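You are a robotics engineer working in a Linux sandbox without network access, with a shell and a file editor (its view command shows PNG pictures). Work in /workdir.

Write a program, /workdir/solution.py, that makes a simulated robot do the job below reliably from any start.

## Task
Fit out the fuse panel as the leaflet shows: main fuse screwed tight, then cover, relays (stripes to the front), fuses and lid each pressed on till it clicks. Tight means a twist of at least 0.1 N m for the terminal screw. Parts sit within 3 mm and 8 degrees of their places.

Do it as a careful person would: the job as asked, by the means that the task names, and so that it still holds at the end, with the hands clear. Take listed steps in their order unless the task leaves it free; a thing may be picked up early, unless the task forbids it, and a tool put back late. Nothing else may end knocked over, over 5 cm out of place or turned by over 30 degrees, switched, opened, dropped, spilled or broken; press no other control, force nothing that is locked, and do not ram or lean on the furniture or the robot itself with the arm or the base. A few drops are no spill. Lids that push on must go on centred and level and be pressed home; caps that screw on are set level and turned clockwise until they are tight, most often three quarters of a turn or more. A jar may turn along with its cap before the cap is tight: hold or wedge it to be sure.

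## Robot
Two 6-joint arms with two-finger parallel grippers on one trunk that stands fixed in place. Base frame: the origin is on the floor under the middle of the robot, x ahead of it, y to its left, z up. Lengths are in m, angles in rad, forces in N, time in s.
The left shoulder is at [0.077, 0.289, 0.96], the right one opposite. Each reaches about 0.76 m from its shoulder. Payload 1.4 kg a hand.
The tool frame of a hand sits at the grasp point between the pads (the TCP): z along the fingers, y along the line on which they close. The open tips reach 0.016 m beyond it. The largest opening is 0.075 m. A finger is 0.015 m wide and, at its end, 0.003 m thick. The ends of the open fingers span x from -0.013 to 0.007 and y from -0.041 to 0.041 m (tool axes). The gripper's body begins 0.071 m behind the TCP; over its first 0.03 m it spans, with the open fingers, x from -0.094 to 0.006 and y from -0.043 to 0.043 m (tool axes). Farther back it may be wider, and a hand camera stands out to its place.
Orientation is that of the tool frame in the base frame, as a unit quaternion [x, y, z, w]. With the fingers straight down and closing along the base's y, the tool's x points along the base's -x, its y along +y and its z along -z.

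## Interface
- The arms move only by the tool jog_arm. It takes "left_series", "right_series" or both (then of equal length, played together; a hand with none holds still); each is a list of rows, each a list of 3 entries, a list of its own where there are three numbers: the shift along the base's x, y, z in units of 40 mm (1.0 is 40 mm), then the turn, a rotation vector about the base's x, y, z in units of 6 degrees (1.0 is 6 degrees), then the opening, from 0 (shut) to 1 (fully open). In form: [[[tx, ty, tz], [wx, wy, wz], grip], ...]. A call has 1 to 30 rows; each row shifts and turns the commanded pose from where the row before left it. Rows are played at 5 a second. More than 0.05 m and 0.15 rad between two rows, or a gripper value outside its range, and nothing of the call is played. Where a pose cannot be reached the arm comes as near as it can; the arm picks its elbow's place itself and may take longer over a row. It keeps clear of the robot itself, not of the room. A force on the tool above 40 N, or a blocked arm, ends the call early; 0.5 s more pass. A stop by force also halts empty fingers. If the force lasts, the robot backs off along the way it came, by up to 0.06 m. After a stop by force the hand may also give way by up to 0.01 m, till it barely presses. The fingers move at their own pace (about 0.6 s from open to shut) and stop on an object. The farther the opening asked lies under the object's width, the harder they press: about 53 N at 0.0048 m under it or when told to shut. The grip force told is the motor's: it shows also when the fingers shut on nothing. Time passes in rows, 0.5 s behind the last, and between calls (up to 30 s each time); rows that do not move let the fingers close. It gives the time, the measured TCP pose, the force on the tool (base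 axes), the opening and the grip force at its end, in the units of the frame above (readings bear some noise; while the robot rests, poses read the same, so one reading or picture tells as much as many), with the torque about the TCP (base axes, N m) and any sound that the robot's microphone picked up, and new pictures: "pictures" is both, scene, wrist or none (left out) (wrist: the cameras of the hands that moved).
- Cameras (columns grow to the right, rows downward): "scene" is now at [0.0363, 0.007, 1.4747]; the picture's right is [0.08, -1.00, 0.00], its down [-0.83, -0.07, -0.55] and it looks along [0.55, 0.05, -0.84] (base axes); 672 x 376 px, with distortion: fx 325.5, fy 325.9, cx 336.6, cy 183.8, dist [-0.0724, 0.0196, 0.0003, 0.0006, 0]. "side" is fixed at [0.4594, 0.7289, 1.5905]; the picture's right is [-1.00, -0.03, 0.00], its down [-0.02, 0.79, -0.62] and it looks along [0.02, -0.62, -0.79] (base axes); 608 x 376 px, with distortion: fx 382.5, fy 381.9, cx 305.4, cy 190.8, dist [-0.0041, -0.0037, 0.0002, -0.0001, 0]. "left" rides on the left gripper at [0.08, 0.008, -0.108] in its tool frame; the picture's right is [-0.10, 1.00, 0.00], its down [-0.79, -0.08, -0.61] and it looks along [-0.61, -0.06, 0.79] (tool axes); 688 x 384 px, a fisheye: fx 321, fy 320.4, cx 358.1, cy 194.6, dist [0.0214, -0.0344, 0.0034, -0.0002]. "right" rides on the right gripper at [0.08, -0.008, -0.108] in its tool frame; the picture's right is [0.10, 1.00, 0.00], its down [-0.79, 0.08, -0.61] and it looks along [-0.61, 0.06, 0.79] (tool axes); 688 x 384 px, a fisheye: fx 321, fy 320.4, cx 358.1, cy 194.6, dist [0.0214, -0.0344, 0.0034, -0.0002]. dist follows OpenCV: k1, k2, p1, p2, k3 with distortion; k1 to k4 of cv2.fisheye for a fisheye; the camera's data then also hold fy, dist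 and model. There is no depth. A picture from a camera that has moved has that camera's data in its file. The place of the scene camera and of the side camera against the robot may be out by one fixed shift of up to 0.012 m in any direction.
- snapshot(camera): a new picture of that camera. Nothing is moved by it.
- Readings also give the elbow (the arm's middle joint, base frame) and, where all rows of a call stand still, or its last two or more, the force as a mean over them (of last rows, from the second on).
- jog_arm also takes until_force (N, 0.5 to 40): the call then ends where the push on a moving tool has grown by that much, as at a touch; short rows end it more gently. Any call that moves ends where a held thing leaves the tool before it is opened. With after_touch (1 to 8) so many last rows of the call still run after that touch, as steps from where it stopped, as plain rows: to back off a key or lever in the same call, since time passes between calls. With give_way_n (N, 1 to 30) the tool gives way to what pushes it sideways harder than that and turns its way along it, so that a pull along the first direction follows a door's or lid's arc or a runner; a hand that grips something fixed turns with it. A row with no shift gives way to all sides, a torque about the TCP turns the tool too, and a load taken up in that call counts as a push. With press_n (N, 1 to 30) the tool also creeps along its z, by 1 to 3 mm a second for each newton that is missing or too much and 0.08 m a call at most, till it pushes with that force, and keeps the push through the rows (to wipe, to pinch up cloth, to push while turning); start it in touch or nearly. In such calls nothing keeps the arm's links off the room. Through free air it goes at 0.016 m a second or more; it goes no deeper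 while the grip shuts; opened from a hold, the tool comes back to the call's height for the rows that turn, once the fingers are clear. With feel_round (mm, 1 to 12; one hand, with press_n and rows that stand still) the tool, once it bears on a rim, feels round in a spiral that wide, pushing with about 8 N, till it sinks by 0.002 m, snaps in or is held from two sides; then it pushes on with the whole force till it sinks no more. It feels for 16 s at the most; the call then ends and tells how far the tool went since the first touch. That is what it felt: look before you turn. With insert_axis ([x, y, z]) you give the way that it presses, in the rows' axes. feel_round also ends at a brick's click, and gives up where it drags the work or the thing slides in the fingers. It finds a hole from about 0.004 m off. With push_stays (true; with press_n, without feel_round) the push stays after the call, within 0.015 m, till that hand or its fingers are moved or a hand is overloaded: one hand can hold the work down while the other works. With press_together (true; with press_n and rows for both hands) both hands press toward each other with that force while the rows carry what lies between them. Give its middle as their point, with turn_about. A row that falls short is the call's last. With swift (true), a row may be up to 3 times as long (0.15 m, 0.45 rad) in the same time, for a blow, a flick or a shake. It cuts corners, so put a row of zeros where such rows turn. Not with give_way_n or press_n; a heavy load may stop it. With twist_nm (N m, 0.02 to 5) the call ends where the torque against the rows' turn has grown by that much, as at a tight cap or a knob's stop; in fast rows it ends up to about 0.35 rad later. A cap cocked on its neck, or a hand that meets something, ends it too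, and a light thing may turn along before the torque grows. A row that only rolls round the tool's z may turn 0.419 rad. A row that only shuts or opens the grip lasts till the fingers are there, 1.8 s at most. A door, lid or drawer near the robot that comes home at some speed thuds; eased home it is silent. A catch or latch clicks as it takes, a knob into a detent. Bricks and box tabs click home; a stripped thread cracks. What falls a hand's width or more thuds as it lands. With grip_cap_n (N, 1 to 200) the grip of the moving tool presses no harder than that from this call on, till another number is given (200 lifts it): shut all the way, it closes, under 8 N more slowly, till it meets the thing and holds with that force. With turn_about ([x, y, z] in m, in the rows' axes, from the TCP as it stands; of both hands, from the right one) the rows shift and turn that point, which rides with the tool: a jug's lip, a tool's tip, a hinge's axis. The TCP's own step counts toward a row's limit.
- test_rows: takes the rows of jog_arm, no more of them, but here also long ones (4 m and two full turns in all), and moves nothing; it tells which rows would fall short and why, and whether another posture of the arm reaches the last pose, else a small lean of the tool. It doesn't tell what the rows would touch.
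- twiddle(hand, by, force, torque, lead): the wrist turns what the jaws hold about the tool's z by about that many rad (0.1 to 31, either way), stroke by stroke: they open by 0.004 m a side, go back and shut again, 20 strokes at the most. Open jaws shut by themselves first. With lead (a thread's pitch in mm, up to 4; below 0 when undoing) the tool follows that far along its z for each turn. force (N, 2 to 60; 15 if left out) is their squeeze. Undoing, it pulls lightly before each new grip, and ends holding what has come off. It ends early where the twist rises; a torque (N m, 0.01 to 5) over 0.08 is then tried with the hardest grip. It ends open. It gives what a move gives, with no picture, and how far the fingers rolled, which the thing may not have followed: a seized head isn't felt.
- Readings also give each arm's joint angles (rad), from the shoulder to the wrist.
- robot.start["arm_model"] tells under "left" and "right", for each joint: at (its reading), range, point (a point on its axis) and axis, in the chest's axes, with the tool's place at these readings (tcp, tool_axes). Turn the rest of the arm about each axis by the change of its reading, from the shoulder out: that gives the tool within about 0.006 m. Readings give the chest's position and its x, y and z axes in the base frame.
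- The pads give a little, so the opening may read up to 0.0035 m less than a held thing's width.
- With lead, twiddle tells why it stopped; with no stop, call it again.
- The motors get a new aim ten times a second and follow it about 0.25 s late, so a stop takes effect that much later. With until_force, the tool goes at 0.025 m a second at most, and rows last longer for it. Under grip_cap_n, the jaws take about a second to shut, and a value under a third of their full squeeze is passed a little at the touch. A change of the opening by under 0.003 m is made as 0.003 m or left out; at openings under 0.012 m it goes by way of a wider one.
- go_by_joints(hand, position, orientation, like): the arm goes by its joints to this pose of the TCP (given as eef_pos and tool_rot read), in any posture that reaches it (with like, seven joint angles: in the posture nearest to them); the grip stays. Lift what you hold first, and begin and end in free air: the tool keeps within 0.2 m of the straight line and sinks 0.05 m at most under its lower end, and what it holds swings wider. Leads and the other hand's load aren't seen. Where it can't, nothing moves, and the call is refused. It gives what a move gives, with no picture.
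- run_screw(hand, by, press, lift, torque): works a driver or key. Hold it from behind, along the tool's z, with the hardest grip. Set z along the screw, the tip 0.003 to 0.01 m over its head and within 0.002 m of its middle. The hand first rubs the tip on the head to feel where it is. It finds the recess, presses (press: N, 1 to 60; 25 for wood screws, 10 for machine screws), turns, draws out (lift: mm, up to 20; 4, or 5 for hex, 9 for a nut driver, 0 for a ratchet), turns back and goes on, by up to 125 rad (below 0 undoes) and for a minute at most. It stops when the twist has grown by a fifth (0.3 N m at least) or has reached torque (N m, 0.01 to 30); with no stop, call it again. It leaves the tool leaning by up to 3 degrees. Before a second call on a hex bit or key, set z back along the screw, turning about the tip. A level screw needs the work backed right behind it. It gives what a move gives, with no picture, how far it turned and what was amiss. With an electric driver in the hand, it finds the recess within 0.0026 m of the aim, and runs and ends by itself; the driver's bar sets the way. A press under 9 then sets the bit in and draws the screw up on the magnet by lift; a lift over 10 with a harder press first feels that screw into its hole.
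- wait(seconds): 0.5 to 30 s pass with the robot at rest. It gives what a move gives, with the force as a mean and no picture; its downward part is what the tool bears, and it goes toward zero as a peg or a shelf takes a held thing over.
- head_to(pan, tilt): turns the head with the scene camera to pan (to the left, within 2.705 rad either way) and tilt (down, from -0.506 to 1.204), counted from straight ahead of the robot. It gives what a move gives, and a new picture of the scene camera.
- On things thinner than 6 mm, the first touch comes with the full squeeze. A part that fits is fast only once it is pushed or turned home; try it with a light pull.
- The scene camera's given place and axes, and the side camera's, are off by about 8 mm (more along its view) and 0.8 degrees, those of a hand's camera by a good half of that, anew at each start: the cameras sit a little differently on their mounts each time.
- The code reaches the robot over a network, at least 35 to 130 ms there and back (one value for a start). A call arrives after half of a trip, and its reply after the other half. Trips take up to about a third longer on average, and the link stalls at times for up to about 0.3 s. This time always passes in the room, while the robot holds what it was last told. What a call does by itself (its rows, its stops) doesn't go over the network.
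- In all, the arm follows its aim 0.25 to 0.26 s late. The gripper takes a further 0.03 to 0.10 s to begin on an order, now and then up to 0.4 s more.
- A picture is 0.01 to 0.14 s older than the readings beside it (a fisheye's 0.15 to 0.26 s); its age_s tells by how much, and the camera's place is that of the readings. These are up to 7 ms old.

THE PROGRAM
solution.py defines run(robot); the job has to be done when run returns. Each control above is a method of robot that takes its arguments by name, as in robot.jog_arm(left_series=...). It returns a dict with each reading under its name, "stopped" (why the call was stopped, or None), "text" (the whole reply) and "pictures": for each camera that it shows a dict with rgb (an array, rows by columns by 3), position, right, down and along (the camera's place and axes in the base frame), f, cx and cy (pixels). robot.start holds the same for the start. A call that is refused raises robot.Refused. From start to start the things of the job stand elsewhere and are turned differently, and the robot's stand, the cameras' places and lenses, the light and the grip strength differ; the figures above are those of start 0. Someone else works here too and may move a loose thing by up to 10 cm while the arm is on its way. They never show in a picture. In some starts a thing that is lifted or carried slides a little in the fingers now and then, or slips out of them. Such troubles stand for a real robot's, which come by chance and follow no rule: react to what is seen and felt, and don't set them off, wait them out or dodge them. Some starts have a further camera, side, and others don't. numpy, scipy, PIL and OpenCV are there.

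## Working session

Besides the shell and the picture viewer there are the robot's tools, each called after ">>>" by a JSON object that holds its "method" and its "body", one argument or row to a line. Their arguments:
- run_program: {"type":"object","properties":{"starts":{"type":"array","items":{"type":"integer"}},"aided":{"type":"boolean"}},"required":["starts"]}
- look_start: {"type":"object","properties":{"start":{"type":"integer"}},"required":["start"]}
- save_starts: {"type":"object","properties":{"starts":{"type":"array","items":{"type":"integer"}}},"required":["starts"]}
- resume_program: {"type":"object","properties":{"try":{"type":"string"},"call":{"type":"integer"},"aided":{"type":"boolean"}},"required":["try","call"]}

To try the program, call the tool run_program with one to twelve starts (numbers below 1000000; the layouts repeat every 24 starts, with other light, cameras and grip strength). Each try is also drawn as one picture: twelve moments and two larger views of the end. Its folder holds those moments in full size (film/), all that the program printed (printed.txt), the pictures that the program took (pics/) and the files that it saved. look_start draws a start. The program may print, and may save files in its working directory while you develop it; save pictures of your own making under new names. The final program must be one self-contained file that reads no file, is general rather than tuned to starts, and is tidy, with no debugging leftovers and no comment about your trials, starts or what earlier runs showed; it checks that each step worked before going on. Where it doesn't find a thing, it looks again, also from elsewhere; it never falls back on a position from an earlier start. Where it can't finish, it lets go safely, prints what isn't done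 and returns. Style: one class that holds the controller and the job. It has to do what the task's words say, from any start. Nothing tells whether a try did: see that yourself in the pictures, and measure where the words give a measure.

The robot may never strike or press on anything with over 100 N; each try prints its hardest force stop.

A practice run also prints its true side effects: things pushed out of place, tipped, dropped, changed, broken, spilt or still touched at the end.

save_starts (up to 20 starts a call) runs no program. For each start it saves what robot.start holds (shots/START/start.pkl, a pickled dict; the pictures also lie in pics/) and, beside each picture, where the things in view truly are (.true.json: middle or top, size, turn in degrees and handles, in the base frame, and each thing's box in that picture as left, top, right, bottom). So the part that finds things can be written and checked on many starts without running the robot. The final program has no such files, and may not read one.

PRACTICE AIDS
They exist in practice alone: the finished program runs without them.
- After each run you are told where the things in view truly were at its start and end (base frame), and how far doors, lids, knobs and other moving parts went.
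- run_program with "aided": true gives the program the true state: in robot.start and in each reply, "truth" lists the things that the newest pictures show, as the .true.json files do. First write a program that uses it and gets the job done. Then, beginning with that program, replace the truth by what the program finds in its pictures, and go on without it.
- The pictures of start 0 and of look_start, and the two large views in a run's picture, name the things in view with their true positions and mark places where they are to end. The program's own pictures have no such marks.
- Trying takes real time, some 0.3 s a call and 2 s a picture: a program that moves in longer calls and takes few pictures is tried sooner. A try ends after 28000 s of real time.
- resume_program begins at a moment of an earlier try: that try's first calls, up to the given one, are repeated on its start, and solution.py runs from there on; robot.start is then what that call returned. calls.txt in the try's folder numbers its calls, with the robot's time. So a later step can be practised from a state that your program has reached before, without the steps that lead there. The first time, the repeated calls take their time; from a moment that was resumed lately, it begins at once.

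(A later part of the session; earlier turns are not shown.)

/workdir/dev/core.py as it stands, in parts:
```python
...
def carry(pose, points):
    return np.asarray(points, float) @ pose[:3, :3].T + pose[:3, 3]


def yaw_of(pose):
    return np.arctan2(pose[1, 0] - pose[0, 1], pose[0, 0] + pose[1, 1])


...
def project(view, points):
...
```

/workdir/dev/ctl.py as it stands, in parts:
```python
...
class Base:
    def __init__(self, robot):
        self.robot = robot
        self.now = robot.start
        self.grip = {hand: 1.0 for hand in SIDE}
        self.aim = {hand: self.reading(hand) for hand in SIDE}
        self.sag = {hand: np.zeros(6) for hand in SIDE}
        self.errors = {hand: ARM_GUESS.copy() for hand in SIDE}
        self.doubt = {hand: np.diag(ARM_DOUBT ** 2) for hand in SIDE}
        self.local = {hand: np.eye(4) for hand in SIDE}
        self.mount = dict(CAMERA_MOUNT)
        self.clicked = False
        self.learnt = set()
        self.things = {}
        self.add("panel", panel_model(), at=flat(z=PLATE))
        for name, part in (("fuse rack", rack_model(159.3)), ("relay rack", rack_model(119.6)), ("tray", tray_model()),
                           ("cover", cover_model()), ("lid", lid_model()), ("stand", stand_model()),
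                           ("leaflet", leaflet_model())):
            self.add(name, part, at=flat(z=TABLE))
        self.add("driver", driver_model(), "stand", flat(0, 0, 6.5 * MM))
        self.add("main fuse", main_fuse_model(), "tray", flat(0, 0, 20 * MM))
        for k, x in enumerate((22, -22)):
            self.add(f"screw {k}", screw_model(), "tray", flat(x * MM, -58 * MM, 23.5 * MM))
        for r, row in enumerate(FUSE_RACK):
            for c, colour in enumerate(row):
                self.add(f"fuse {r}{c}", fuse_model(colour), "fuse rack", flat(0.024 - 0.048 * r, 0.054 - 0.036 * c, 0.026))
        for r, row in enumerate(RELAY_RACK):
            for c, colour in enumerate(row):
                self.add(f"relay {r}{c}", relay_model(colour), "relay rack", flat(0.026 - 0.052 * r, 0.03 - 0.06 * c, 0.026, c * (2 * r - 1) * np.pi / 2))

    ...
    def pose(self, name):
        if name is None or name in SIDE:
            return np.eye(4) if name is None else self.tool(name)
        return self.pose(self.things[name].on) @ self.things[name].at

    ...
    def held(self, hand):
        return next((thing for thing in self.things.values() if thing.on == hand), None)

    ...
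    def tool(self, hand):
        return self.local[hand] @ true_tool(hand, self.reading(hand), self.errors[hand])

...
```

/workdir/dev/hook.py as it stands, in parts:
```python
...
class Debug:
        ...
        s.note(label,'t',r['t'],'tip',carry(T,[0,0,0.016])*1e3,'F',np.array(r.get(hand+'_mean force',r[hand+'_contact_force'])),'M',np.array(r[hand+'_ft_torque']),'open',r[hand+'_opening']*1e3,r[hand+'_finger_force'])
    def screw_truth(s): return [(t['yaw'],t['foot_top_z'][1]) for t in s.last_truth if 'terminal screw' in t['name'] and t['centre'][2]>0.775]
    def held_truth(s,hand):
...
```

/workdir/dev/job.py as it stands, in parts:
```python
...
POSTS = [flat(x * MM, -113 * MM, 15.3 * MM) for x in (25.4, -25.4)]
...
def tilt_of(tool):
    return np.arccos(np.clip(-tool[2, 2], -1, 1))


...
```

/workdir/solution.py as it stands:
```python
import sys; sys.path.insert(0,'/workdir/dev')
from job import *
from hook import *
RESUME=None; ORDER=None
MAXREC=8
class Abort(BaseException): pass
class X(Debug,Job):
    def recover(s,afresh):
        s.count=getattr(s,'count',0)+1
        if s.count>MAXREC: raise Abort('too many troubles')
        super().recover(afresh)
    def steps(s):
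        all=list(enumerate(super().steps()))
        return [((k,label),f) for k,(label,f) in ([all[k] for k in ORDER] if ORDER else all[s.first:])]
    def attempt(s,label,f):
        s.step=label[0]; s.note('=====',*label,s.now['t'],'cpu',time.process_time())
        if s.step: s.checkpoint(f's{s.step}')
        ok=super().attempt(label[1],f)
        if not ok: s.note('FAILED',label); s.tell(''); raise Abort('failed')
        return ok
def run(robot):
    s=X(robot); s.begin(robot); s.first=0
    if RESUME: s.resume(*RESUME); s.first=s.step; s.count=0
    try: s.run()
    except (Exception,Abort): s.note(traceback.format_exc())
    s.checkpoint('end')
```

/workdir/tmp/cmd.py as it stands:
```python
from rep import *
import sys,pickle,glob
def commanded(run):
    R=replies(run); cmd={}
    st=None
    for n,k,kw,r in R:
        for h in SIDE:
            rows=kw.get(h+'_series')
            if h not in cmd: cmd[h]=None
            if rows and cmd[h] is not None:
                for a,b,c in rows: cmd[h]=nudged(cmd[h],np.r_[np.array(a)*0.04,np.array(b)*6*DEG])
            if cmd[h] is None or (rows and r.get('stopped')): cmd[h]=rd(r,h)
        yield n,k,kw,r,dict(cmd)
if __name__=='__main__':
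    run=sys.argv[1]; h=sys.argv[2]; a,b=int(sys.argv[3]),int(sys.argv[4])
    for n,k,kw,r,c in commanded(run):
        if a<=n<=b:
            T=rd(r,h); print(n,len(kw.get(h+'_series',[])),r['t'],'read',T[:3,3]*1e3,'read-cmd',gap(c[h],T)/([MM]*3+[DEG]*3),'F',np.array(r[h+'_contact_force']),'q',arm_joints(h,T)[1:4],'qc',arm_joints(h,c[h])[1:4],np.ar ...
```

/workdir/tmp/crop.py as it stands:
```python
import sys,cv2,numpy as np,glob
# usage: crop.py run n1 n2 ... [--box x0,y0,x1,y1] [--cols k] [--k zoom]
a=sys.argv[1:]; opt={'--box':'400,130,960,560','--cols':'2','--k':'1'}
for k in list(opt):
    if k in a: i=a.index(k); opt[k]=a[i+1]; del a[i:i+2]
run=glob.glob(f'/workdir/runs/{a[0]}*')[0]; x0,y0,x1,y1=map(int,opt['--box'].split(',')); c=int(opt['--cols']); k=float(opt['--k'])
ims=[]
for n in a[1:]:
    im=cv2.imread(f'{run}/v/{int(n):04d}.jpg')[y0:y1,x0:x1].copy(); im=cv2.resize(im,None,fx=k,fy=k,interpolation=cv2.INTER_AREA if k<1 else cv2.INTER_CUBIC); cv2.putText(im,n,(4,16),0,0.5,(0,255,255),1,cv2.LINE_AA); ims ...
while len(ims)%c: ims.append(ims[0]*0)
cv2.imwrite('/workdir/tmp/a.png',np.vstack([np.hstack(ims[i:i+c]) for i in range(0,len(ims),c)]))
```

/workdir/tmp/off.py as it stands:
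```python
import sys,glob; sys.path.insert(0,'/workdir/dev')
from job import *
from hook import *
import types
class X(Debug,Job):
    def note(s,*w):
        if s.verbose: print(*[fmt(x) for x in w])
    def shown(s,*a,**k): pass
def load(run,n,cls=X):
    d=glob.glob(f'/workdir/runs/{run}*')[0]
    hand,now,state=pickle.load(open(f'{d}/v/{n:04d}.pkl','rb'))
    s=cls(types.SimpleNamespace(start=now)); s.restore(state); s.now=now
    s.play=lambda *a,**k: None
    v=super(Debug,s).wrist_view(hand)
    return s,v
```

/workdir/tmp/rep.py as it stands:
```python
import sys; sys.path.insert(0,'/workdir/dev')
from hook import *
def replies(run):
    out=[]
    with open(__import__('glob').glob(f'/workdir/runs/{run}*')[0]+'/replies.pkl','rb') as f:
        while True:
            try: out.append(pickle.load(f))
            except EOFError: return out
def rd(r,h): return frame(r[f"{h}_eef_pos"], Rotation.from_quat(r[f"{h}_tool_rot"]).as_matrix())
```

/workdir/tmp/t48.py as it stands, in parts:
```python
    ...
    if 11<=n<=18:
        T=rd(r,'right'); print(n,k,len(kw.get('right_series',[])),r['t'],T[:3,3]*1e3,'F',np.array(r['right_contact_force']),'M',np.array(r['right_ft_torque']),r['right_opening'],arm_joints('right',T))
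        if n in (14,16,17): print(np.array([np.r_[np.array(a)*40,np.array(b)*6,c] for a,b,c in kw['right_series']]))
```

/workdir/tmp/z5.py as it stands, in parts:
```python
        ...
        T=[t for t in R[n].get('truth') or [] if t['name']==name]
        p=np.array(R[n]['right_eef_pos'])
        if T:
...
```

View /workdir/tmp/a.png

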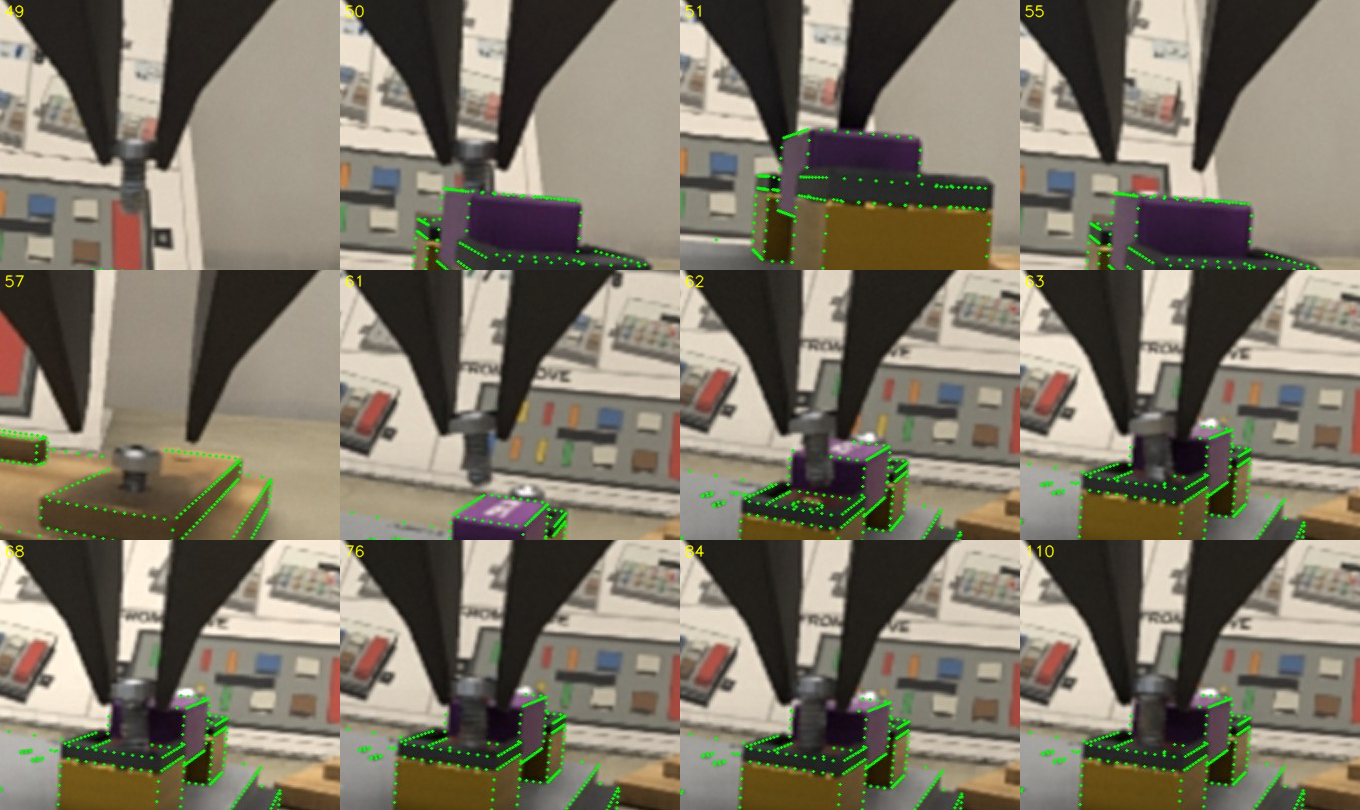

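```bash
cd /workdir/tmp && cat > scr.py <<'E'
from off import *
import sys
def tile(run,n,name=None,k=7,w=22,h=30):
    s,v=load(run,n); hand=v.hand; th=s.held(hand) if name is None else s.things[name]; P=s.pose(th.name)
    # rectified virtual camera looking at the screw, its axis up
    eye=v.pose[:3,3]; c=carry(P,(0,0,-0.003)); z=(c-eye)/np.linalg.norm(c-eye); x=np.cross(z,P[:3,2]); x/=np.linalg.norm(x); y=np.cross(z,x)
    g=np.mgrid[-h/2:h/2:1/(2*k),-w/2:w/2:1/(2*k)].transpose(1,2,0)*MM
    pts=c+g[...,:1]*y+g[...,1:]*x
    px=project(v,pts).astype(np.float32); im=cv2.remap(v.rgb,px[...,0],px[...,1],cv2.INTER_CUBIC); im=np.clip((np.clip(im,0,255)/255)**0.65*255,0,255).astype(np.uint8)
    for zz,r in ((4.5,5.2),(0.5,5.2),(-11.5,3)):
        a=np.arange(24)*2*np.pi/24; Q=carry(P,np.c_[r*np.cos(a),r*np.sin(a),np.full(24,zz)]*MM)-eye; Q=Q/(Q@z)[:,None]*np.linalg.norm(c-eye)
        for q in Q: cv2.circle(im,(int((q@x/MM+w/2)*2*k),int((q@y/MM+h/2)*2*k)),1,(0,255,0),-1)
    cv2.putText(im,f'{run}/{n} {tilt_of(s.tool(hand))/DEG:.0f}',(4,16),0,0.5,(255,255,0),1,cv2.LINE_AA)
    return im[:,:,::-1]
if __name__=='__main__':
    ims=[tile(*(lambda a:(a[0],int(a[1])))(x.split('/'))) for x in sys.argv[1:]]
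    while len(ims)%4: ims.append(ims[0]*0)
    cv2.imwrite('a.png',np.vstack([np.hstack(ims[i:i+4]) for i in range(0,len(ims),4)]))
E
python3 scr.py 049/49 049/50 049/61 049/62 049/63 049/70 049/87 049/115 && echo ok; python3 cmd.py 049 right 55 62; ls ../runs/049*/v | sed -n 150,215p | tr '\n' ' '
```

```text
ok
55 4 140.3 read [626.20 -96.10 826.10] read-cmd [-0.27  0.33 -1.12  0.21 -2.96  0.23] F [ 0.90 -0.20 -0.30] q [ 0.91  1.48 -0.21] qc [ 0.91  1.42 -0.09] [0.91 1.48]
56 10 144.3 read [ 715.70 -210.00  818.70] read-cmd [-1.06 -0.92  0.78  0.71 -2.85 -0.03] F [-0.50 -0.60 -0.10] q [1.12 0.99 0.11] qc [1.17 0.86 0.24] [1.12 0.99]
57 5 146.5 read [ 716.90 -209.00  797.00] read-cmd [-0.78  0.11  0.02  0.80 -2.59 -0.14] F [ 1.30  0.10 -0.50] q [1.17 0.99 0.07] qc [1.21 0.88 0.19] [1.17 0.99]
58 4 148.0 read [ 718.60 -209.60  789.80] read-cmd [-0.70  0.04  1.50  0.74 -2.82 -0.13] F [ 0.20 -0.40  0.00] q [1.19 0.99 0.05] qc [1.23 0.87 0.17] [1.19 0.99]
59 1 149.0 read [ 718.20 -209.40  788.60] read-cmd [-1.10  0.24  0.30  0.74 -2.82 -0.13] F [-1.00  0.30  1.10] q [1.19 0.99 0.04] qc [1.23 0.87 0.17] [1.19 0.99]
60 2 150.0 read [ 718.90 -209.50  797.90] read-cmd [-0.44  0.21 -2.31  0.74 -2.83 -0.13] F [ 0.40  0.20 -0.70] q [1.17 0.98 0.07] qc [1.21 0.86 0.20] [1.17 0.98]
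61 13 153.7 read [ 577.10 -101.40  843.10] read-cmd [-1.55 -0.18  0.90  1.51 -2.32 -0.09] F [-0.10  0.70 -0.10] q [ 0.66  1.76 -0.21] qc [ 0.68  1.70 -0.11] [0.66 1.76]
62 4 155.2 read [ 578.30 -101.70  826.80] read-cmd [-1.13  0.11  1.15  1.46 -2.19  0.04] F [0.10 0.60 0.20] q [ 0.70  1.77 -0.25] qc [ 0.72  1.71 -0.17] [0.70 1.77]
0108.pkl 0109.jpg 0109.pkl 0110.jpg 0110.pkl 0115.jpg 0115.pkl 0116.jpg 0116.pkl 0117.jpg 0117.pkl 0118.jpg 0118.pkl 0119.jpg 0119.pkl 0120.jpg 0120.pkl 0121.jpg 0121.pkl 0122.jpg 0122.pkl 0125.jpg 0125.pkl 0126.jpg 0126.pkl 0127.jpg 0127.pkl 0131.jpg 0131.pkl 0132.jpg 0132.pkl 0133.jpg 0133.pkl 0134.jpg 0134.pkl 0138.jpg 0138.pkl 0139.jpg 0139.pkl 0140.jpg 0140.pkl 0141.jpg 0141.pkl 0142.jpg 0142.pkl 0144.jpg 0144.pkl 0146.jpg 0146.pkl 0148.jpg 0148.pkl 0150.jpg 0150.pkl 0152.jpg 0152.pkl 0154.jpg 0154.pkl 0156.jpg 0156.pkl 0158.jpg 0158.pkl 0160.jpg 0160.pkl 0162.jpg 0162.pkl 0164.jpg 
```

View /workdir/tmp/a.png

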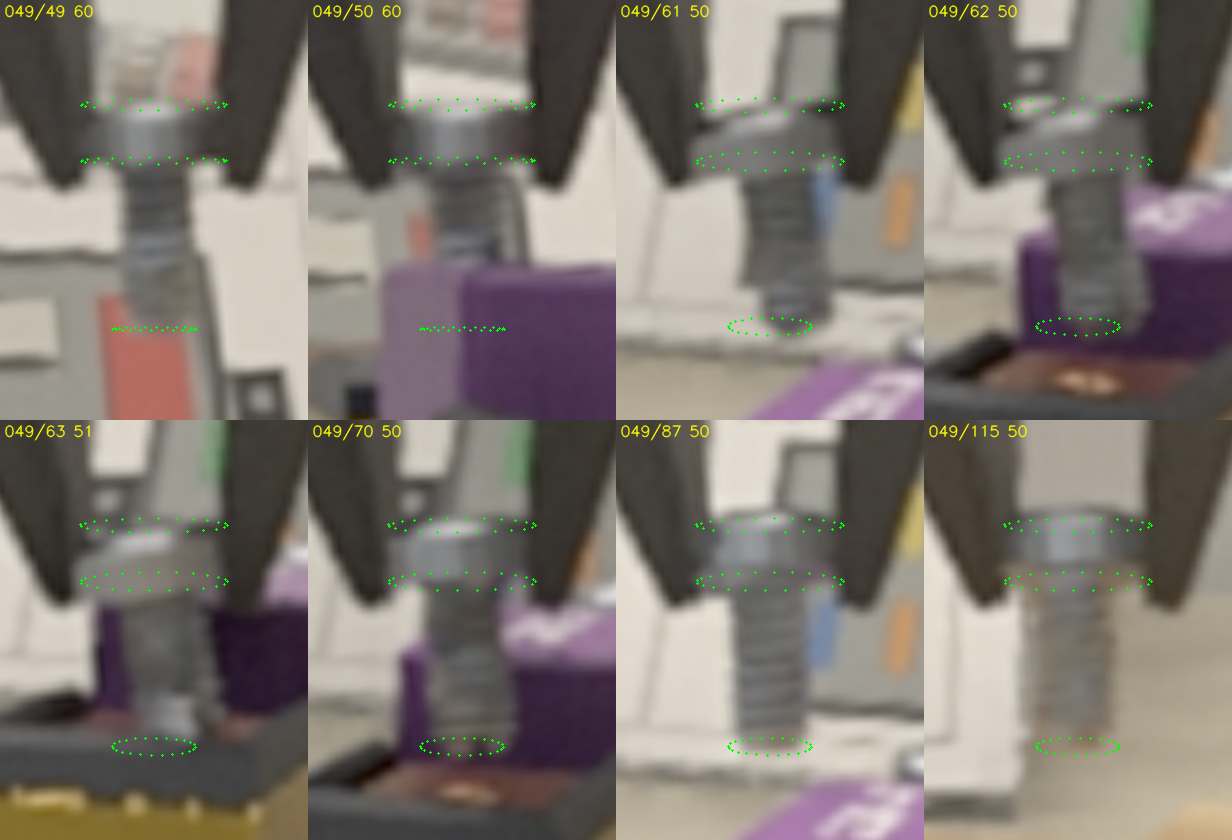

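```bash
cd /workdir/tmp && cat > t49.py <<'E'
from scr import *
from rep import replies
for n,k,kw,r in replies('049'):
    if 44<=n<=131 and n not in range(64,68) and n not in range(72,110): print(n,r['right_opening']*1e3,r['right_finger_force'],end=' | ')
ims=[tile('049',n,f'screw {k}',k=5,w=33,h=30) for n,k in ((11,0),(44,0),(45,0),(44,1),(11,1),(45,1),(56,1),(57,1))]
cv2.imwrite('a.png',np.vstack([np.hstack(ims[i:i+4]) for i in range(0,len(ims),4)]))
for n in (11,12,13,44,45,56,57):
    s,v=load('049',n); print(n,s.pose('tray')[:3,3]*1e3,yaw_of(s.pose('tray'))/DEG)
E
python3 t49.py
```

```text
44 22.0 0.1 | 45 22.0 0.1 | 46 22.0 0.1 | 47 9.5 50.4 | 48 9.5 49.7 | 49 9.5 50.0 | 50 9.5 50.0 | 51 9.5 50.0 | 52 9.5 49.5 | 53 9.5 49.3 | 54 16.5 0.2 | 55 16.5 0.0 | 56 22.4 0.0 | 57 22.4 0.0 | 58 22.4 0.1 | 59 9.5 50.4 | 60 9.5 50.1 | 61 9.5 49.9 | 62 9.5 49.8 | 63 9.5 50.3 | 68 9.5 49.7 | 69 9.5 50.2 | 70 9.5 50.1 | 71 9.5 49.9 | 110 9.5 49.9 | 111 9.5 50.0 | 112 9.5 49.9 | 113 9.5 50.2 | 114 9.5 50.0 | 115 9.5 50.1 | 116 9.5 50.3 | 117 9.5 49.8 | 118 9.5 50.6 | 119 9.5 50.1 | 120 9.5 50.0 | 121 9.5 50.1 | 122 9.5 50.2 | 123 9.5 49.9 | 124 9.5 50.3 | 125 9.5 50.1 | 126 9.5 49.6 | 127 9.5 50.0 | 128 9.5 49.6 | 129 9.5 49.9 | 130 16.7 1.1 | 131 16.5 0.1 | 11 [ 763.00 -159.00  740.00] -18.0
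12 [ 763.45 -159.02  740.00] -16.999592472472052
13 [ 762.46 -160.28  740.00] -16.589356567451816
44 [ 760.88 -160.90  740.00] -16.774892974043983
45 [ 763.81 -157.18  740.00] -17.034331409698822
56 [ 762.29 -158.54  740.00] -17.357749801970176
57 [ 762.83 -159.18  740.00] -17.09222030720812
```

View /workdir/tmp/a.png

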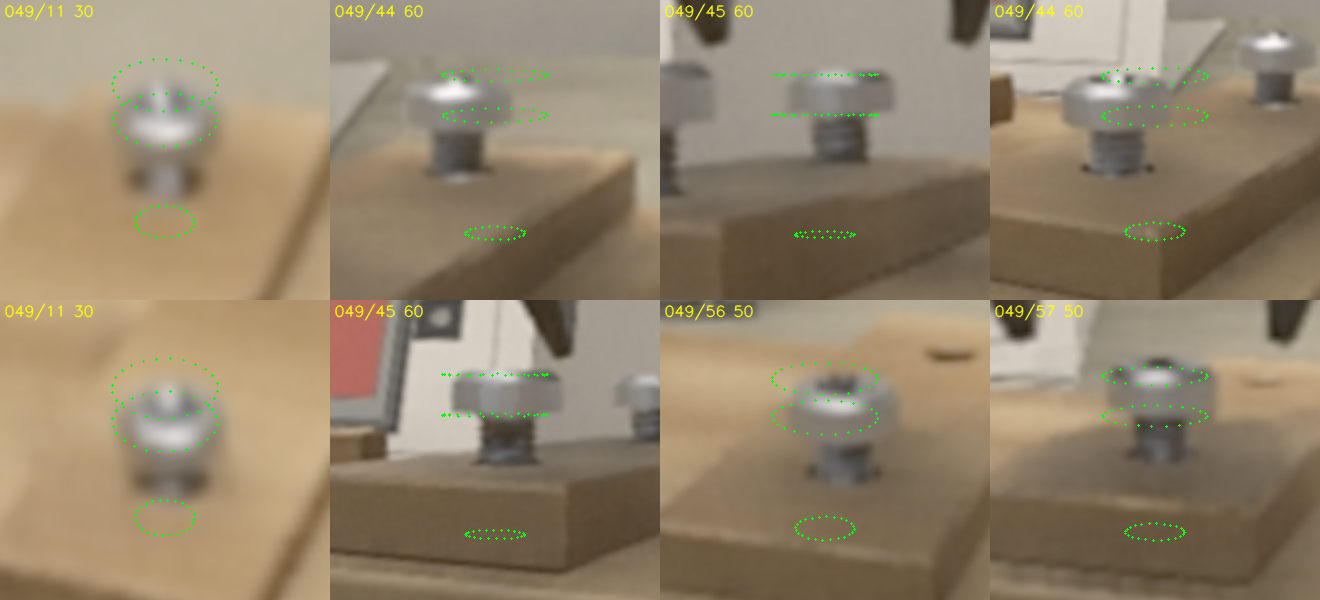

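```bash
cd /workdir && cat > dev/probe_replay.py <<'E'
import sys; sys.path.insert(0,'/workdir/dev'); sys.path.insert(0,'/workdir/tmp')
from hook import *
from rep import replies
RUN,FIRST,LAST,WORDS='049',58,68,('terminal screw','main fuse')
def run(robot):
    out=[]
    for n,k,kw,r0 in replies(RUN):
        if FIRST<=n<=LAST:
            if k=='jog_arm': kw=dict(kw,pictures='wrist')
            r=getattr(robot,k)(**kw); out.append((n,r))
            print(n,r['right_eef_pos'],r0['right_eef_pos'],r['right_opening'])
            for t in r.get('truth') or []:
                if any(w in t['name'] for w in WORDS): print('   ',{a:b for a,b in t.items() if a not in('box','camera')})
    pickle.dump(out,open('out.pkl','wb'))
E
cp dev/probe_replay.py solution.py; sed -n 56,60p runs/049*/calls.txt | cut -c1-150
```

```text
56 144.3 s jog_arm
57 146.5 s jog_arm
58 148.0 s jog_arm
59 149.0 s jog_arm
60 150.0 s jog_arm
```

>>> {"method": "resume_program", "body": {
  "try": "049_start25",
  "call": 57,
  "aided": true
}}

```text
start 25: the program ran to its end; ended at 170 s after 11 calls; force stops 0; side effects: main screw0 is still touched; picture: runs/050_start25/film.png
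truly, at the start (base frame, m): main fuse middle [0.762, -0.164, 0.763], turned -107.0 degrees; green fuse middle [0.527, 0.325, 0.771], turned -108.0 degrees; yellow fuse middle [0.493, 0.375, 0.771], turned -108.0 degrees; red fuse middle [0.459, 0.272, 0.771], turned -108.0 degrees; orange fuse middle [0.516, 0.291, 0.771], turned -108.0 degrees; blue fuse middle [0.482, 0.341, 0.771], turned -108.0 degrees; orange fuse middle [0.539, 0.359, 0.771], turned -108.0 degrees; yellow fuse middle [0.504, 0.257, 0.771], turned -108.0 degrees; green fuse middle [0.47, 0.306, 0.771], turned -108.0 degrees; blue relay middle [0.536, -0.233, 0.773], turned -144.0 degrees; white relay middle [0.459, -0.215, 0.773], turned -54.0 degrees; white relay middle [0.501, -0.184, 0.773], turned -54.0 degrees; brown relay middle [0.494, -0.264, 0.773], turned 36.0 degrees; terminal cover middle [0.678, -0.324, 0.755], turned -112.0 degrees; fuse panel lid middle [0.698, 0.3, 0.772], turned -77.0 degrees; fuse holder middle [0.499, 0.316, 0.753], turned -108.0 degrees
truly, at the end (base frame, m): main fuse middle [0.615, -0.103, 0.788], turned -89.0 degrees; green fuse middle [0.527, 0.325, 0.771], turned -108.0 degrees; yellow fuse middle [0.493, 0.375, 0.771], turned -108.0 degrees; red fuse middle [0.459, 0.272, 0.771], turned -108.0 degrees; orange fuse middle [0.516, 0.291, 0.771], turned -108.0 degrees; blue fuse middle [0.482, 0.341, 0.771], turned -108.0 degrees; orange fuse middle [0.539, 0.359, 0.771], turned -108.0 degrees; yellow fuse middle [0.504, 0.257, 0.771], turned -108.0 degrees; green fuse middle [0.47, 0.306, 0.771], turned -108.0 degrees; blue relay middle [0.536, -0.233, 0.773], turned -144.0 degrees; white relay middle [0.459, -0.215, 0.773], turned -54.0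 degrees; white relay middle [0.501, -0.184, 0.773], turned -54.0 degrees; brown relay middle [0.494, -0.264, 0.773], turned 36.0 degrees; terminal screw middle [0.585, -0.106, 0.794], turned -89.0 degrees; terminal cover middle [0.678, -0.324, 0.755], turned -112.0 degrees; fuse panel lid middle [0.698, 0.3, 0.772], turned -77.0 degrees
: -91.0, 'tilt': 11, 'foot_top_z': [0.788, 0.806]}
    {'name': 'terminal screw', 'centre': [0.641, -0.103, 0.788], 'size': [0.011, 0.011, 0.016], 'yaw': -121.0, 'tilt': 0, 'foot_top_z': [0.78, 0.796]}
63 [0.5791, -0.1009, 0.8192] [0.5786, -0.101, 0.819] 0.0095
    {'name': 'main fuse', 'centre': [0.615, -0.103, 0.787], 'size': [0.019, 0.068, 0.015], 'yaw': -90.0, 'tilt': 0, 'foot_top_z': [0.78, 0.795]}
    {'name': 'terminal screw', 'centre': [0.588, -0.104, 0.793], 'size': [0.011, 0.011, 0.016], 'yaw': -91.0, 'tilt': 11, 'foot_top_z': [0.784, 0.802]}
    {'name': 'terminal screw', 'centre': [0.641, -0.103, 0.788], 'size': [0.011, 0.011, 0.016], 'yaw': -121.0, 'tilt': 0, 'foot_top_z': [0.78, 0.796]}
64 [0.5785, -0.1014, 0.8194] [0.5781, -0.1021, 0.8193] 0.0095
    {'name': 'main fuse', 'centre': [0.615, -0.103, 0.787], 'size': [0.019, 0.068, 0.015], 'yaw': -89.0, 'tilt': 0, 'foot_top_z': [0.78, 0.795]}
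    {'name': 'terminal screw', 'centre': [0.587, -0.105, 0.794], 'size': [0.011, 0.011, 0.016], 'yaw': -91.0, 'tilt': 10, 'foot_top_z': [0.785, 0.802]}
65 [0.5774, -0.1013, 0.8196] [0.5772, -0.101, 0.8196] 0.0095
    {'name': 'main fuse', 'centre': [0.615, -0.103, 0.788], 'size': [0.019, 0.068, 0.015], 'yaw': -89.0, 'tilt': 0, 'foot_top_z': [0.78, 0.795]}
    {'name': 'terminal screw', 'centre': [0.587, -0.106, 0.794], 'size': [0.011, 0.011, 0.016], 'yaw': -90.0, 'tilt': 10, 'foot_top_z': [0.785, 0.802]}
66 [0.577, -0.1013, 0.8196] [0.5767, -0.1007, 0.8191] 0.0095
    {'name': 'main fuse', 'centre': [0.615, -0.103, 0.788], 'size': [0.019, 0.068, 0.015], 'yaw': -89.0, 'tilt': 0, 'foot_top_z': [0.78, 0.795]}
    {'name': 'terminal screw', 'centre': [0.586, -0.106, 0.794], 'size': [0.011, 0.011, 0.016], 'yaw': -89.0, 'tilt': 10, 'foot_top_z': [0.785, 0.803]}
67 [0.577, -0.1017, 0.8194] [0.5768, -0.1013, 0.8193] 0.0095
    {'name': 'main fuse', 'centre': [0.615, -0.103, 0.787], 'size': [0.019, 0.068, 0.015], 'yaw': -89.0, 'tilt': 0, 'foot_top_z': [0.78, 0.795]}
    {'name': 'terminal screw', 'centre': [0.586, -0.106, 0.794], 'size': [0.011, 0.011, 0.016], 'yaw': -89.0, 'tilt': 10, 'foot_top_z': [0.784, 0.803]}
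68 [0.5764, -0.1009, 0.8192] [0.5761, -0.101, 0.819] 0.0095
    {'name': 'main fuse', 'centre': [0.615, -0.103, 0.788], 'size': [0.019, 0.068, 0.015], 'yaw': -89.0, 'tilt': 0, 'foot_top_z': [0.78, 0.795]}
    {'name': 'terminal screw', 'centre': [0.585, -0.106, 0.794], 'size': [0.011, 0.011, 0.016], 'yaw': -89.0, 'tilt': 11, 'foot_top_z': [0.784, 0.803]}
```

```bash
cd /workdir && head -30 runs/050*/printed.txt | cut -c1-200; cd tmp; cat > t50.py <<'E'
from off import *
out=pickle.load(open(glob.glob('/workdir/runs/050*')[0]+'/out.pkl','rb'))
s,v=load('049',57); ims=[]
for n,r in out[:4]:
    im=r['pictures']['right']['rgb'][::-1,::-1]; ims.append(cv2.resize(im[140:260,280:400],None,fx=2.8,fy=2.8,interpolation=cv2.INTER_CUBIC)[:,:,::-1])
cv2.imwrite('a.png',np.hstack(ims))
for n in (61,62,63,64):
    s,v=load('049',n); print(n,'est centre',carry(s.pose('screw 1'),(0,0,-0.0035))*1e3,'post',(s.pose('panel')@POSTS[1])[:3,3]*1e3,'fuse',carry(s.pose('main fuse'),(0,0,0.0033))*1e3)
E
python3 t50.py
```

```text
58 [0.7189, -0.2098, 0.7892] [0.7186, -0.2096, 0.7898] 0.0224
    {'name': 'main fuse', 'centre': [0.615, -0.103, 0.787], 'size': [0.019, 0.068, 0.015], 'yaw': -90.0, 'tilt': 0, 'foot_top_z': [0.78, 0.795]}
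    {'name': 'terminal screw', 'centre': [0.724, -0.213, 0.76], 'size': [0.011, 0.011, 0.016], 'yaw': -107.0, 'tilt': 0, 'foot_top_z': [0.752, 0.768]}
    {'name': 'terminal screw', 'centre': [0.641, -0.103, 0.788], 'size': [0.011, 0.011, 0.016], 'yaw': -121.0, 'tilt': 0, 'foot_top_z': [0.78, 0.796]}
59 [0.7188, -0.2095, 0.7892] [0.7182, -0.2094, 0.7886] 0.0095
    {'name': 'main fuse', 'centre': [0.615, -0.103, 0.787], 'size': [0.019, 0.068, 0.015], 'yaw': -90.0, 'tilt': 0, 'foot_top_z': [0.78, 0.795]}
    {'name': 'terminal screw', 'centre': [0.724, -0.212, 0.76], 'size': [0.011, 0.011, 0.016], 'yaw': -108.0, 'tilt': 11, 'foot_top_z': [0.751, 0.769]}
    {'name': 'terminal screw', 'centre': [0.641, -0.103, 0.788], 'size': [0.011, 0.011, 0.016], 'yaw': -121.0, 'tilt': 0, 'foot_top_z': [0.78, 0.796]}
60 [0.7184, -0.2097, 0.7982] [0.7189, -0.2095, 0.7979] 0.0095
    {'name': 'main fuse', 'centre': [0.615, -0.103, 0.787], 'size': [0.019, 0.068, 0.015], 'yaw': -90.0, 'tilt': 0, 'foot_top_z': [0.78, 0.795]}
    {'name': 'terminal screw', 'centre': [0.724, -0.212, 0.768], 'size': [0.011, 0.011, 0.016], 'yaw': -108.0, 'tilt': 11, 'foot_top_z': [0.759, 0.777]}
    {'name': 'terminal screw', 'centre': [0.641, -0.103, 0.788], 'size': [0.011, 0.011, 0.016], 'yaw': -121.0, 'tilt': 0, 'foot_top_z': [0.78, 0.796]}
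61 [0.5774, -0.102, 0.843] [0.5771, -0.1014, 0.8431] 0.0095
    {'name': 'main fuse', 'centre': [0.615, -0.103, 0.787], 'size': [0.019, 0.068, 0.015], 'yaw': -90.0, 'tilt': 0, 'foot_top_z': [0.78, 0.795]}
    {'name': 'terminal screw', 'centre': [0.585, -0.105, 0.814], 'size': [0.011, 0.011, 0.016], 'yaw': -91.0, 'tilt': 11, 'foot_top_z': [0.805, 0.824]}
    {'name': 'terminal screw', 'centre': [0.641, -0.103, 0.788], 'size': [0.011, 0.011, 0.016], 'yaw': -121.0, 'tilt': 0, 'foot_top_z': [0.78, 0.796]}
62 [0.5778, -0.1021, 0.8256] [0.5783, -0.1017, 0.8268] 0.0095
    {'name': 'main fuse', 'centre': [0.615, -0.103, 0.787], 'size': [0.019, 0.068, 0.015], 'yaw': -90.0, 'tilt': 0, 'foot_top_z': [0.78, 0.795]}
    {'name': 'terminal screw', 'centre': [0.585, -0.105, 0.797], 'size': [0.011, 0.011, 0.016], 'yaw': -91.0, 'tilt': 11, 'foot_top_z': [0.788, 0.806]}
    {'name': 'terminal screw', 'centre': [0.641, -0.103, 0.788], 'size': [0.011, 0.011, 0.016], 'yaw': -121.0, 'tilt': 0, 'foot_top_z': [0.78, 0.796]}
63 [0.5791, -0.1009, 0.8192] [0.5786, -0.101, 0.819] 0.0095
    {'name': 'main fuse', 'centre': [0.615, -0.103, 0.787], 'size': [0.019, 0.068, 0.015], 'yaw': -90.0, 'tilt': 0, 'foot_top_z': [0.78, 0.795]}
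    {'name': 'terminal screw', 'centre': [0.588, -0.104, 0.793], 'size': [0.011, 0.011, 0.016], 'yaw': -91.0, 'tilt': 11, 'foot_top_z': [0.784, 0.802]}
    {'name': 'terminal screw', 'centre': [0.641, -0.103, 0.788], 'size': [0.011, 0.011, 0.016], 'yaw': -121.0, 'tilt': 0, 'foot_top_z': [0.78, 0.796]}
64 [0.5785, -0.1014, 0.8194] [0.5781, -0.1021, 0.8193] 0.0095
    {'name': 'main fuse', 'centre': [0.615, -0.103, 0.787], 'size': [0.019, 0.068, 0.015], 'yaw': -89.0, 'tilt': 0, 'foot_top_z': [0.78, 0.795]}
    {'name': 'terminal screw', 'centre': [0.587, -0.105, 0.794], 'size': [0.011, 0.011, 0.016], 'yaw': -91.0, 'tilt': 10, 'foot_top_z': [0.785, 0.802]}
65 [0.5774, -0.1013, 0.8196] [0.5772, -0.101, 0.8196] 0.0095
    {'name': 'main fuse', 'centre': [0.615, -0.103, 0.788], 'size': [0.019, 0.068, 0.015], 'yaw': -89.0, 'tilt': 0, 'foot_top_z': [0.78, 0.795]}
    {'name': 'terminal screw', 'centre': [0.587, -0.106, 0.794], 'size': [0.011, 0.011, 0.016], 'yaw': -90.0, 'tilt': 10, 'foot_top_z': [0.785, 0.802]}
61 est centre [586.61 -98.38 814.99] post [587.60 -98.00 785.30] fuse [613.00 -98.00 787.60]
62 est centre [587.55 -97.86 798.25] post [587.60 -98.00 785.30] fuse [613.00 -98.00 787.60]
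63 est centre [588.65 -97.36 790.46] post [587.60 -98.00 785.30] fuse [613.00 -98.00 787.60]
64 est centre [588.03 -98.55 790.79] post [587.60 -98.00 785.30] fuse [613.00 -98.00 787.60]
```

View /workdir/tmp/a.png

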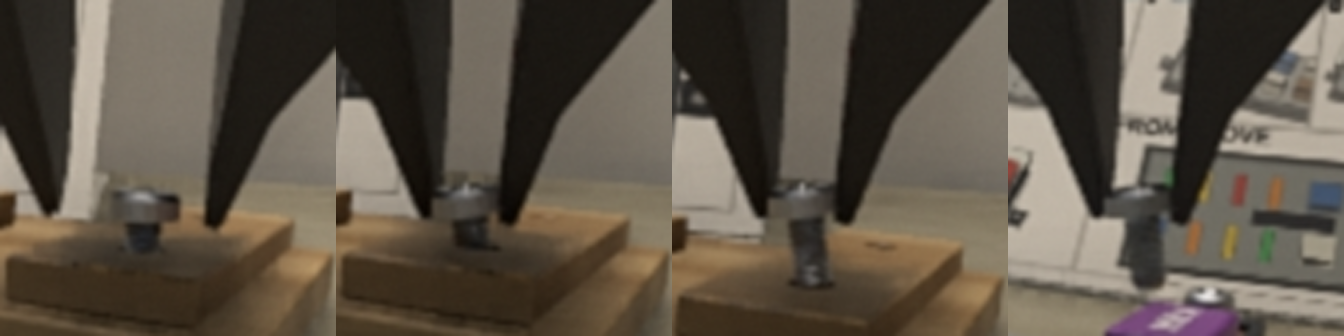

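```bash
cd /workdir/tmp && cat t43.py; cat ../dev/viz.py; grep -l "locate tray" ../runs/0[3-4]*/dbg.txt | while read f; do echo $f $(grep "locate tray" $f | awk '{print $1 $4}' | head -24 | tr '\n' ' '); done; cd ..; python3 tmp/crop.py 049 57 45 --box 250,300,1150,768 --cols 1 --k 1.4 && echo ok
```

```text
from off import *
import measure,re
measure.finger_block=lambda v: list(v.blockers)+v.others
def gather(root,ok=lambda s:True,every=1):
  views=[];poses=[]
  for f in sorted(glob.glob('../runs/0[2-4]*/dbg.txt')):
    run=f.split('/')[2]; seen={}
    for l in open(f):
        m=re.match(r'\[(\d+)\] locate '+root+r' (\S+)',l)
        if m: seen[int(m[1])]=max(seen.get(int(m[1]),0),float(m[2]))
    for n,q in list(seen.items())[::every]:
        if q<0.5: continue
        try: s,v=load(run,n)
        except Exception as e: continue
        if not ok(s): continue
        s.verbose=False
        if not s.locate(v,root,[],span=0.05): continue
        v.others=s.blockers([root]); v.s=s; v.tag=(run,n)
        views.append(v); poses.append(s.pose(root))
  return views,poses
if __name__=='__main__':
  views,poses=gather('tray',lambda s:s.things['main fuse'].on=='tray')
  def f(p):
    g=lambda *k: tuple(p[x] for x in k)
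    board=box(p['w'],g('y0','y1'),g('z0','z1'))
    rests=[box(x,p['rw'],(p['z1'],20)) for x in (g('r0','r1'),(-p['r1'],-p['r0']))]
    return joined((np.eye(4),model([board,box(p['sw'],g('s0','s1'),g('z1','z2')),*rests])),(flat(0,0,20*MM),main_fuse_model()))
  p=dict(w=90,y0=-82,y1=29.5,z0=2,z1=12,z2=18,sw=80,s0=-72,s1=-44,rw=28,r0=16,r1=24)
  p,poses=measure.bundle(views,poses,f,p,list(p),reaches=(4,3,2,2,1.5,1.5))
  for root,L in (('fuse rack',159.3),('relay rack',119.6)):
    views,poses=gather(root,lambda s:sum(t.on==root for t in s.things.values())==(8 if root[0]=='f' else 4)); print(root,len(views))
    s=views[-1].s; parts=[(t.at,t.model) for t in s.things.values() if t.on==root]
    def f(p): return joined((np.eye(4),model([box(p['w'],p['l'],(p['z0'],p['z1'])),box(p['w2'],p['l2'],(p['z1'],p['z2']))])),*parts)
    p=dict(w=109.3,l=L,z0=0,z1=12,w2=99.5,l2=L-10,z2=26)
    measure.bundle(views,poses,f,p,[],reaches=(4,3,2,2,1.5,1.5)) if 0 else None
    p,poses=measure.bundle(views,poses,f,p,list(p),reaches=(6,5,4,3,2,2,1.5,1.5))
from core import *
import pickle, json
def up(view,k=2.0,gain=1.2):
    return np.ascontiguousarray(np.clip(cv2.resize(view.rgb,None,fx=k,fy=k,interpolation=cv2.INTER_CUBIC)*gain,0,255).astype(np.uint8))
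def draw(im,view,part,pose,k=2.0,col=(0,255,0),blockers=()):
    m=visible_marks(view,part,pose,blockers)
    for u in project(view,carry(pose,m[:,:3])):
        cv2.circle(im,tuple(int(round(v*16)) for v in (u+.5)*k-.5),int(16*min(1.5,max(1,k/3.5))),col,-1,cv2.LINE_AA,4)
    return im
def zoom(view,point,half=60,k=4,parts=(),gain=1.2,halfy=None):
    im=up(view,k,gain)
    for a in parts: draw(im,view,a[0],a[1],k,*a[2:])
    u=(project(view,np.array(point,float))*k).astype(int); h=int(half*k); hy=int((halfy or half)*k)
    u=np.clip(u,0,np.array(im.shape[1::-1]))
    im=cv2.copyMakeBorder(im,hy,hy,h,h,0)[u[1]:u[1]+2*hy,u[0]:u[0]+2*h]
    return np.ascontiguousarray(im[::-1,::-1] if view.fisheye else im)
def sheet(ims,cols,path='tmp/a.png',labels=None):
    ims=[np.ascontiguousarray(i) for i in ims]
    if labels:
        for im,l in zip(ims,labels): cv2.putText(im,str(l),(4,16),0,0.5,(255,255,0),1,cv2.LINE_AA)
    while len(ims)%cols: ims.append(ims[0]*0)
    cv2.imwrite(path,np.vstack([np.hstack(ims[i:i+cols]) for i in range(0,len(ims),cols)])[:,:,::-1])
def ortho(view,pose,z,size,res):
    a=np.arange(size[0]/2,-size[0]/2,-res); b=np.arange(size[1]/2,-size[1]/2,-res)
    A,B=np.meshgrid(a,b,indexing='ij')
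    return sample(view.rgb,project(view,carry(pose,np.stack([A,B,A*0+z],-1))))
def grid(im,size,res,step=0.005):
    im=np.ascontiguousarray(np.clip(im,0,255).astype(np.uint8))
    for a in np.arange(-0.2,0.2001,step):
        for b in np.arange(-0.2,0.2001,step):
            big=abs(a/step/4-round(a/step/4))<.01 and abs(b/step/4-round(b/step/4))<.01
            cv2.circle(im,(int(round((size[1]/2-b)/res)),int(round((size[0]/2-a)/res))),2 if big else 0,(255,0,0) if abs(a)+abs(b)<1e-6 else (0,255,255),-1)
    return im
../runs/038_start38/dbg.txt [10]0.32 [11]0.62 [12]0.70 [13]0.62 [22]0.60 [23]0.48 [23]0.48 [27]0.61 [28]0.60 [29]0.57 [40]0.52 [41]0.39 [41]0.54
../runs/042_start43/dbg.txt [11]0.68 [12]0.59 [13]0.61 [20]0.71
../runs/043_start43/dbg.txt [11]0.65 [12]0.23 [13]0.42 [14]0.39 [18]0.38 [19]0.66 [20]0.52 [21]0.58
../runs/044_start43/dbg.txt [11]0.85 [12]0.62 [13]0.68 [39]0.67 [40]0.73 [51]0.73 [52]0.65
../runs/045_start43/dbg.txt [39]0.65 [40]0.57 [51]0.78 [52]0.64
../runs/046_start43/dbg.txt [39]0.66 [40]0.61 [51]0.80 [52]0.64
../runs/047_start43/dbg.txt [39]0.63 [40]0.60 [51]0.79 [52]0.62
../runs/048_start25/dbg.txt [11]0.84 [12]0.30 [13]0.63 [14]0.65 [15]0.67 [20]0.60
../runs/049_start25/dbg.txt [11]0.82 [12]0.66 [13]0.67 [44]0.55 [45]0.63 [56]0.61 [57]0.65 [115]0.64 [116]0.63 [117]0.63 [118]0.62 [119]0.63 [120]0.61 [121]0.64 [122]0.62
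ok
```

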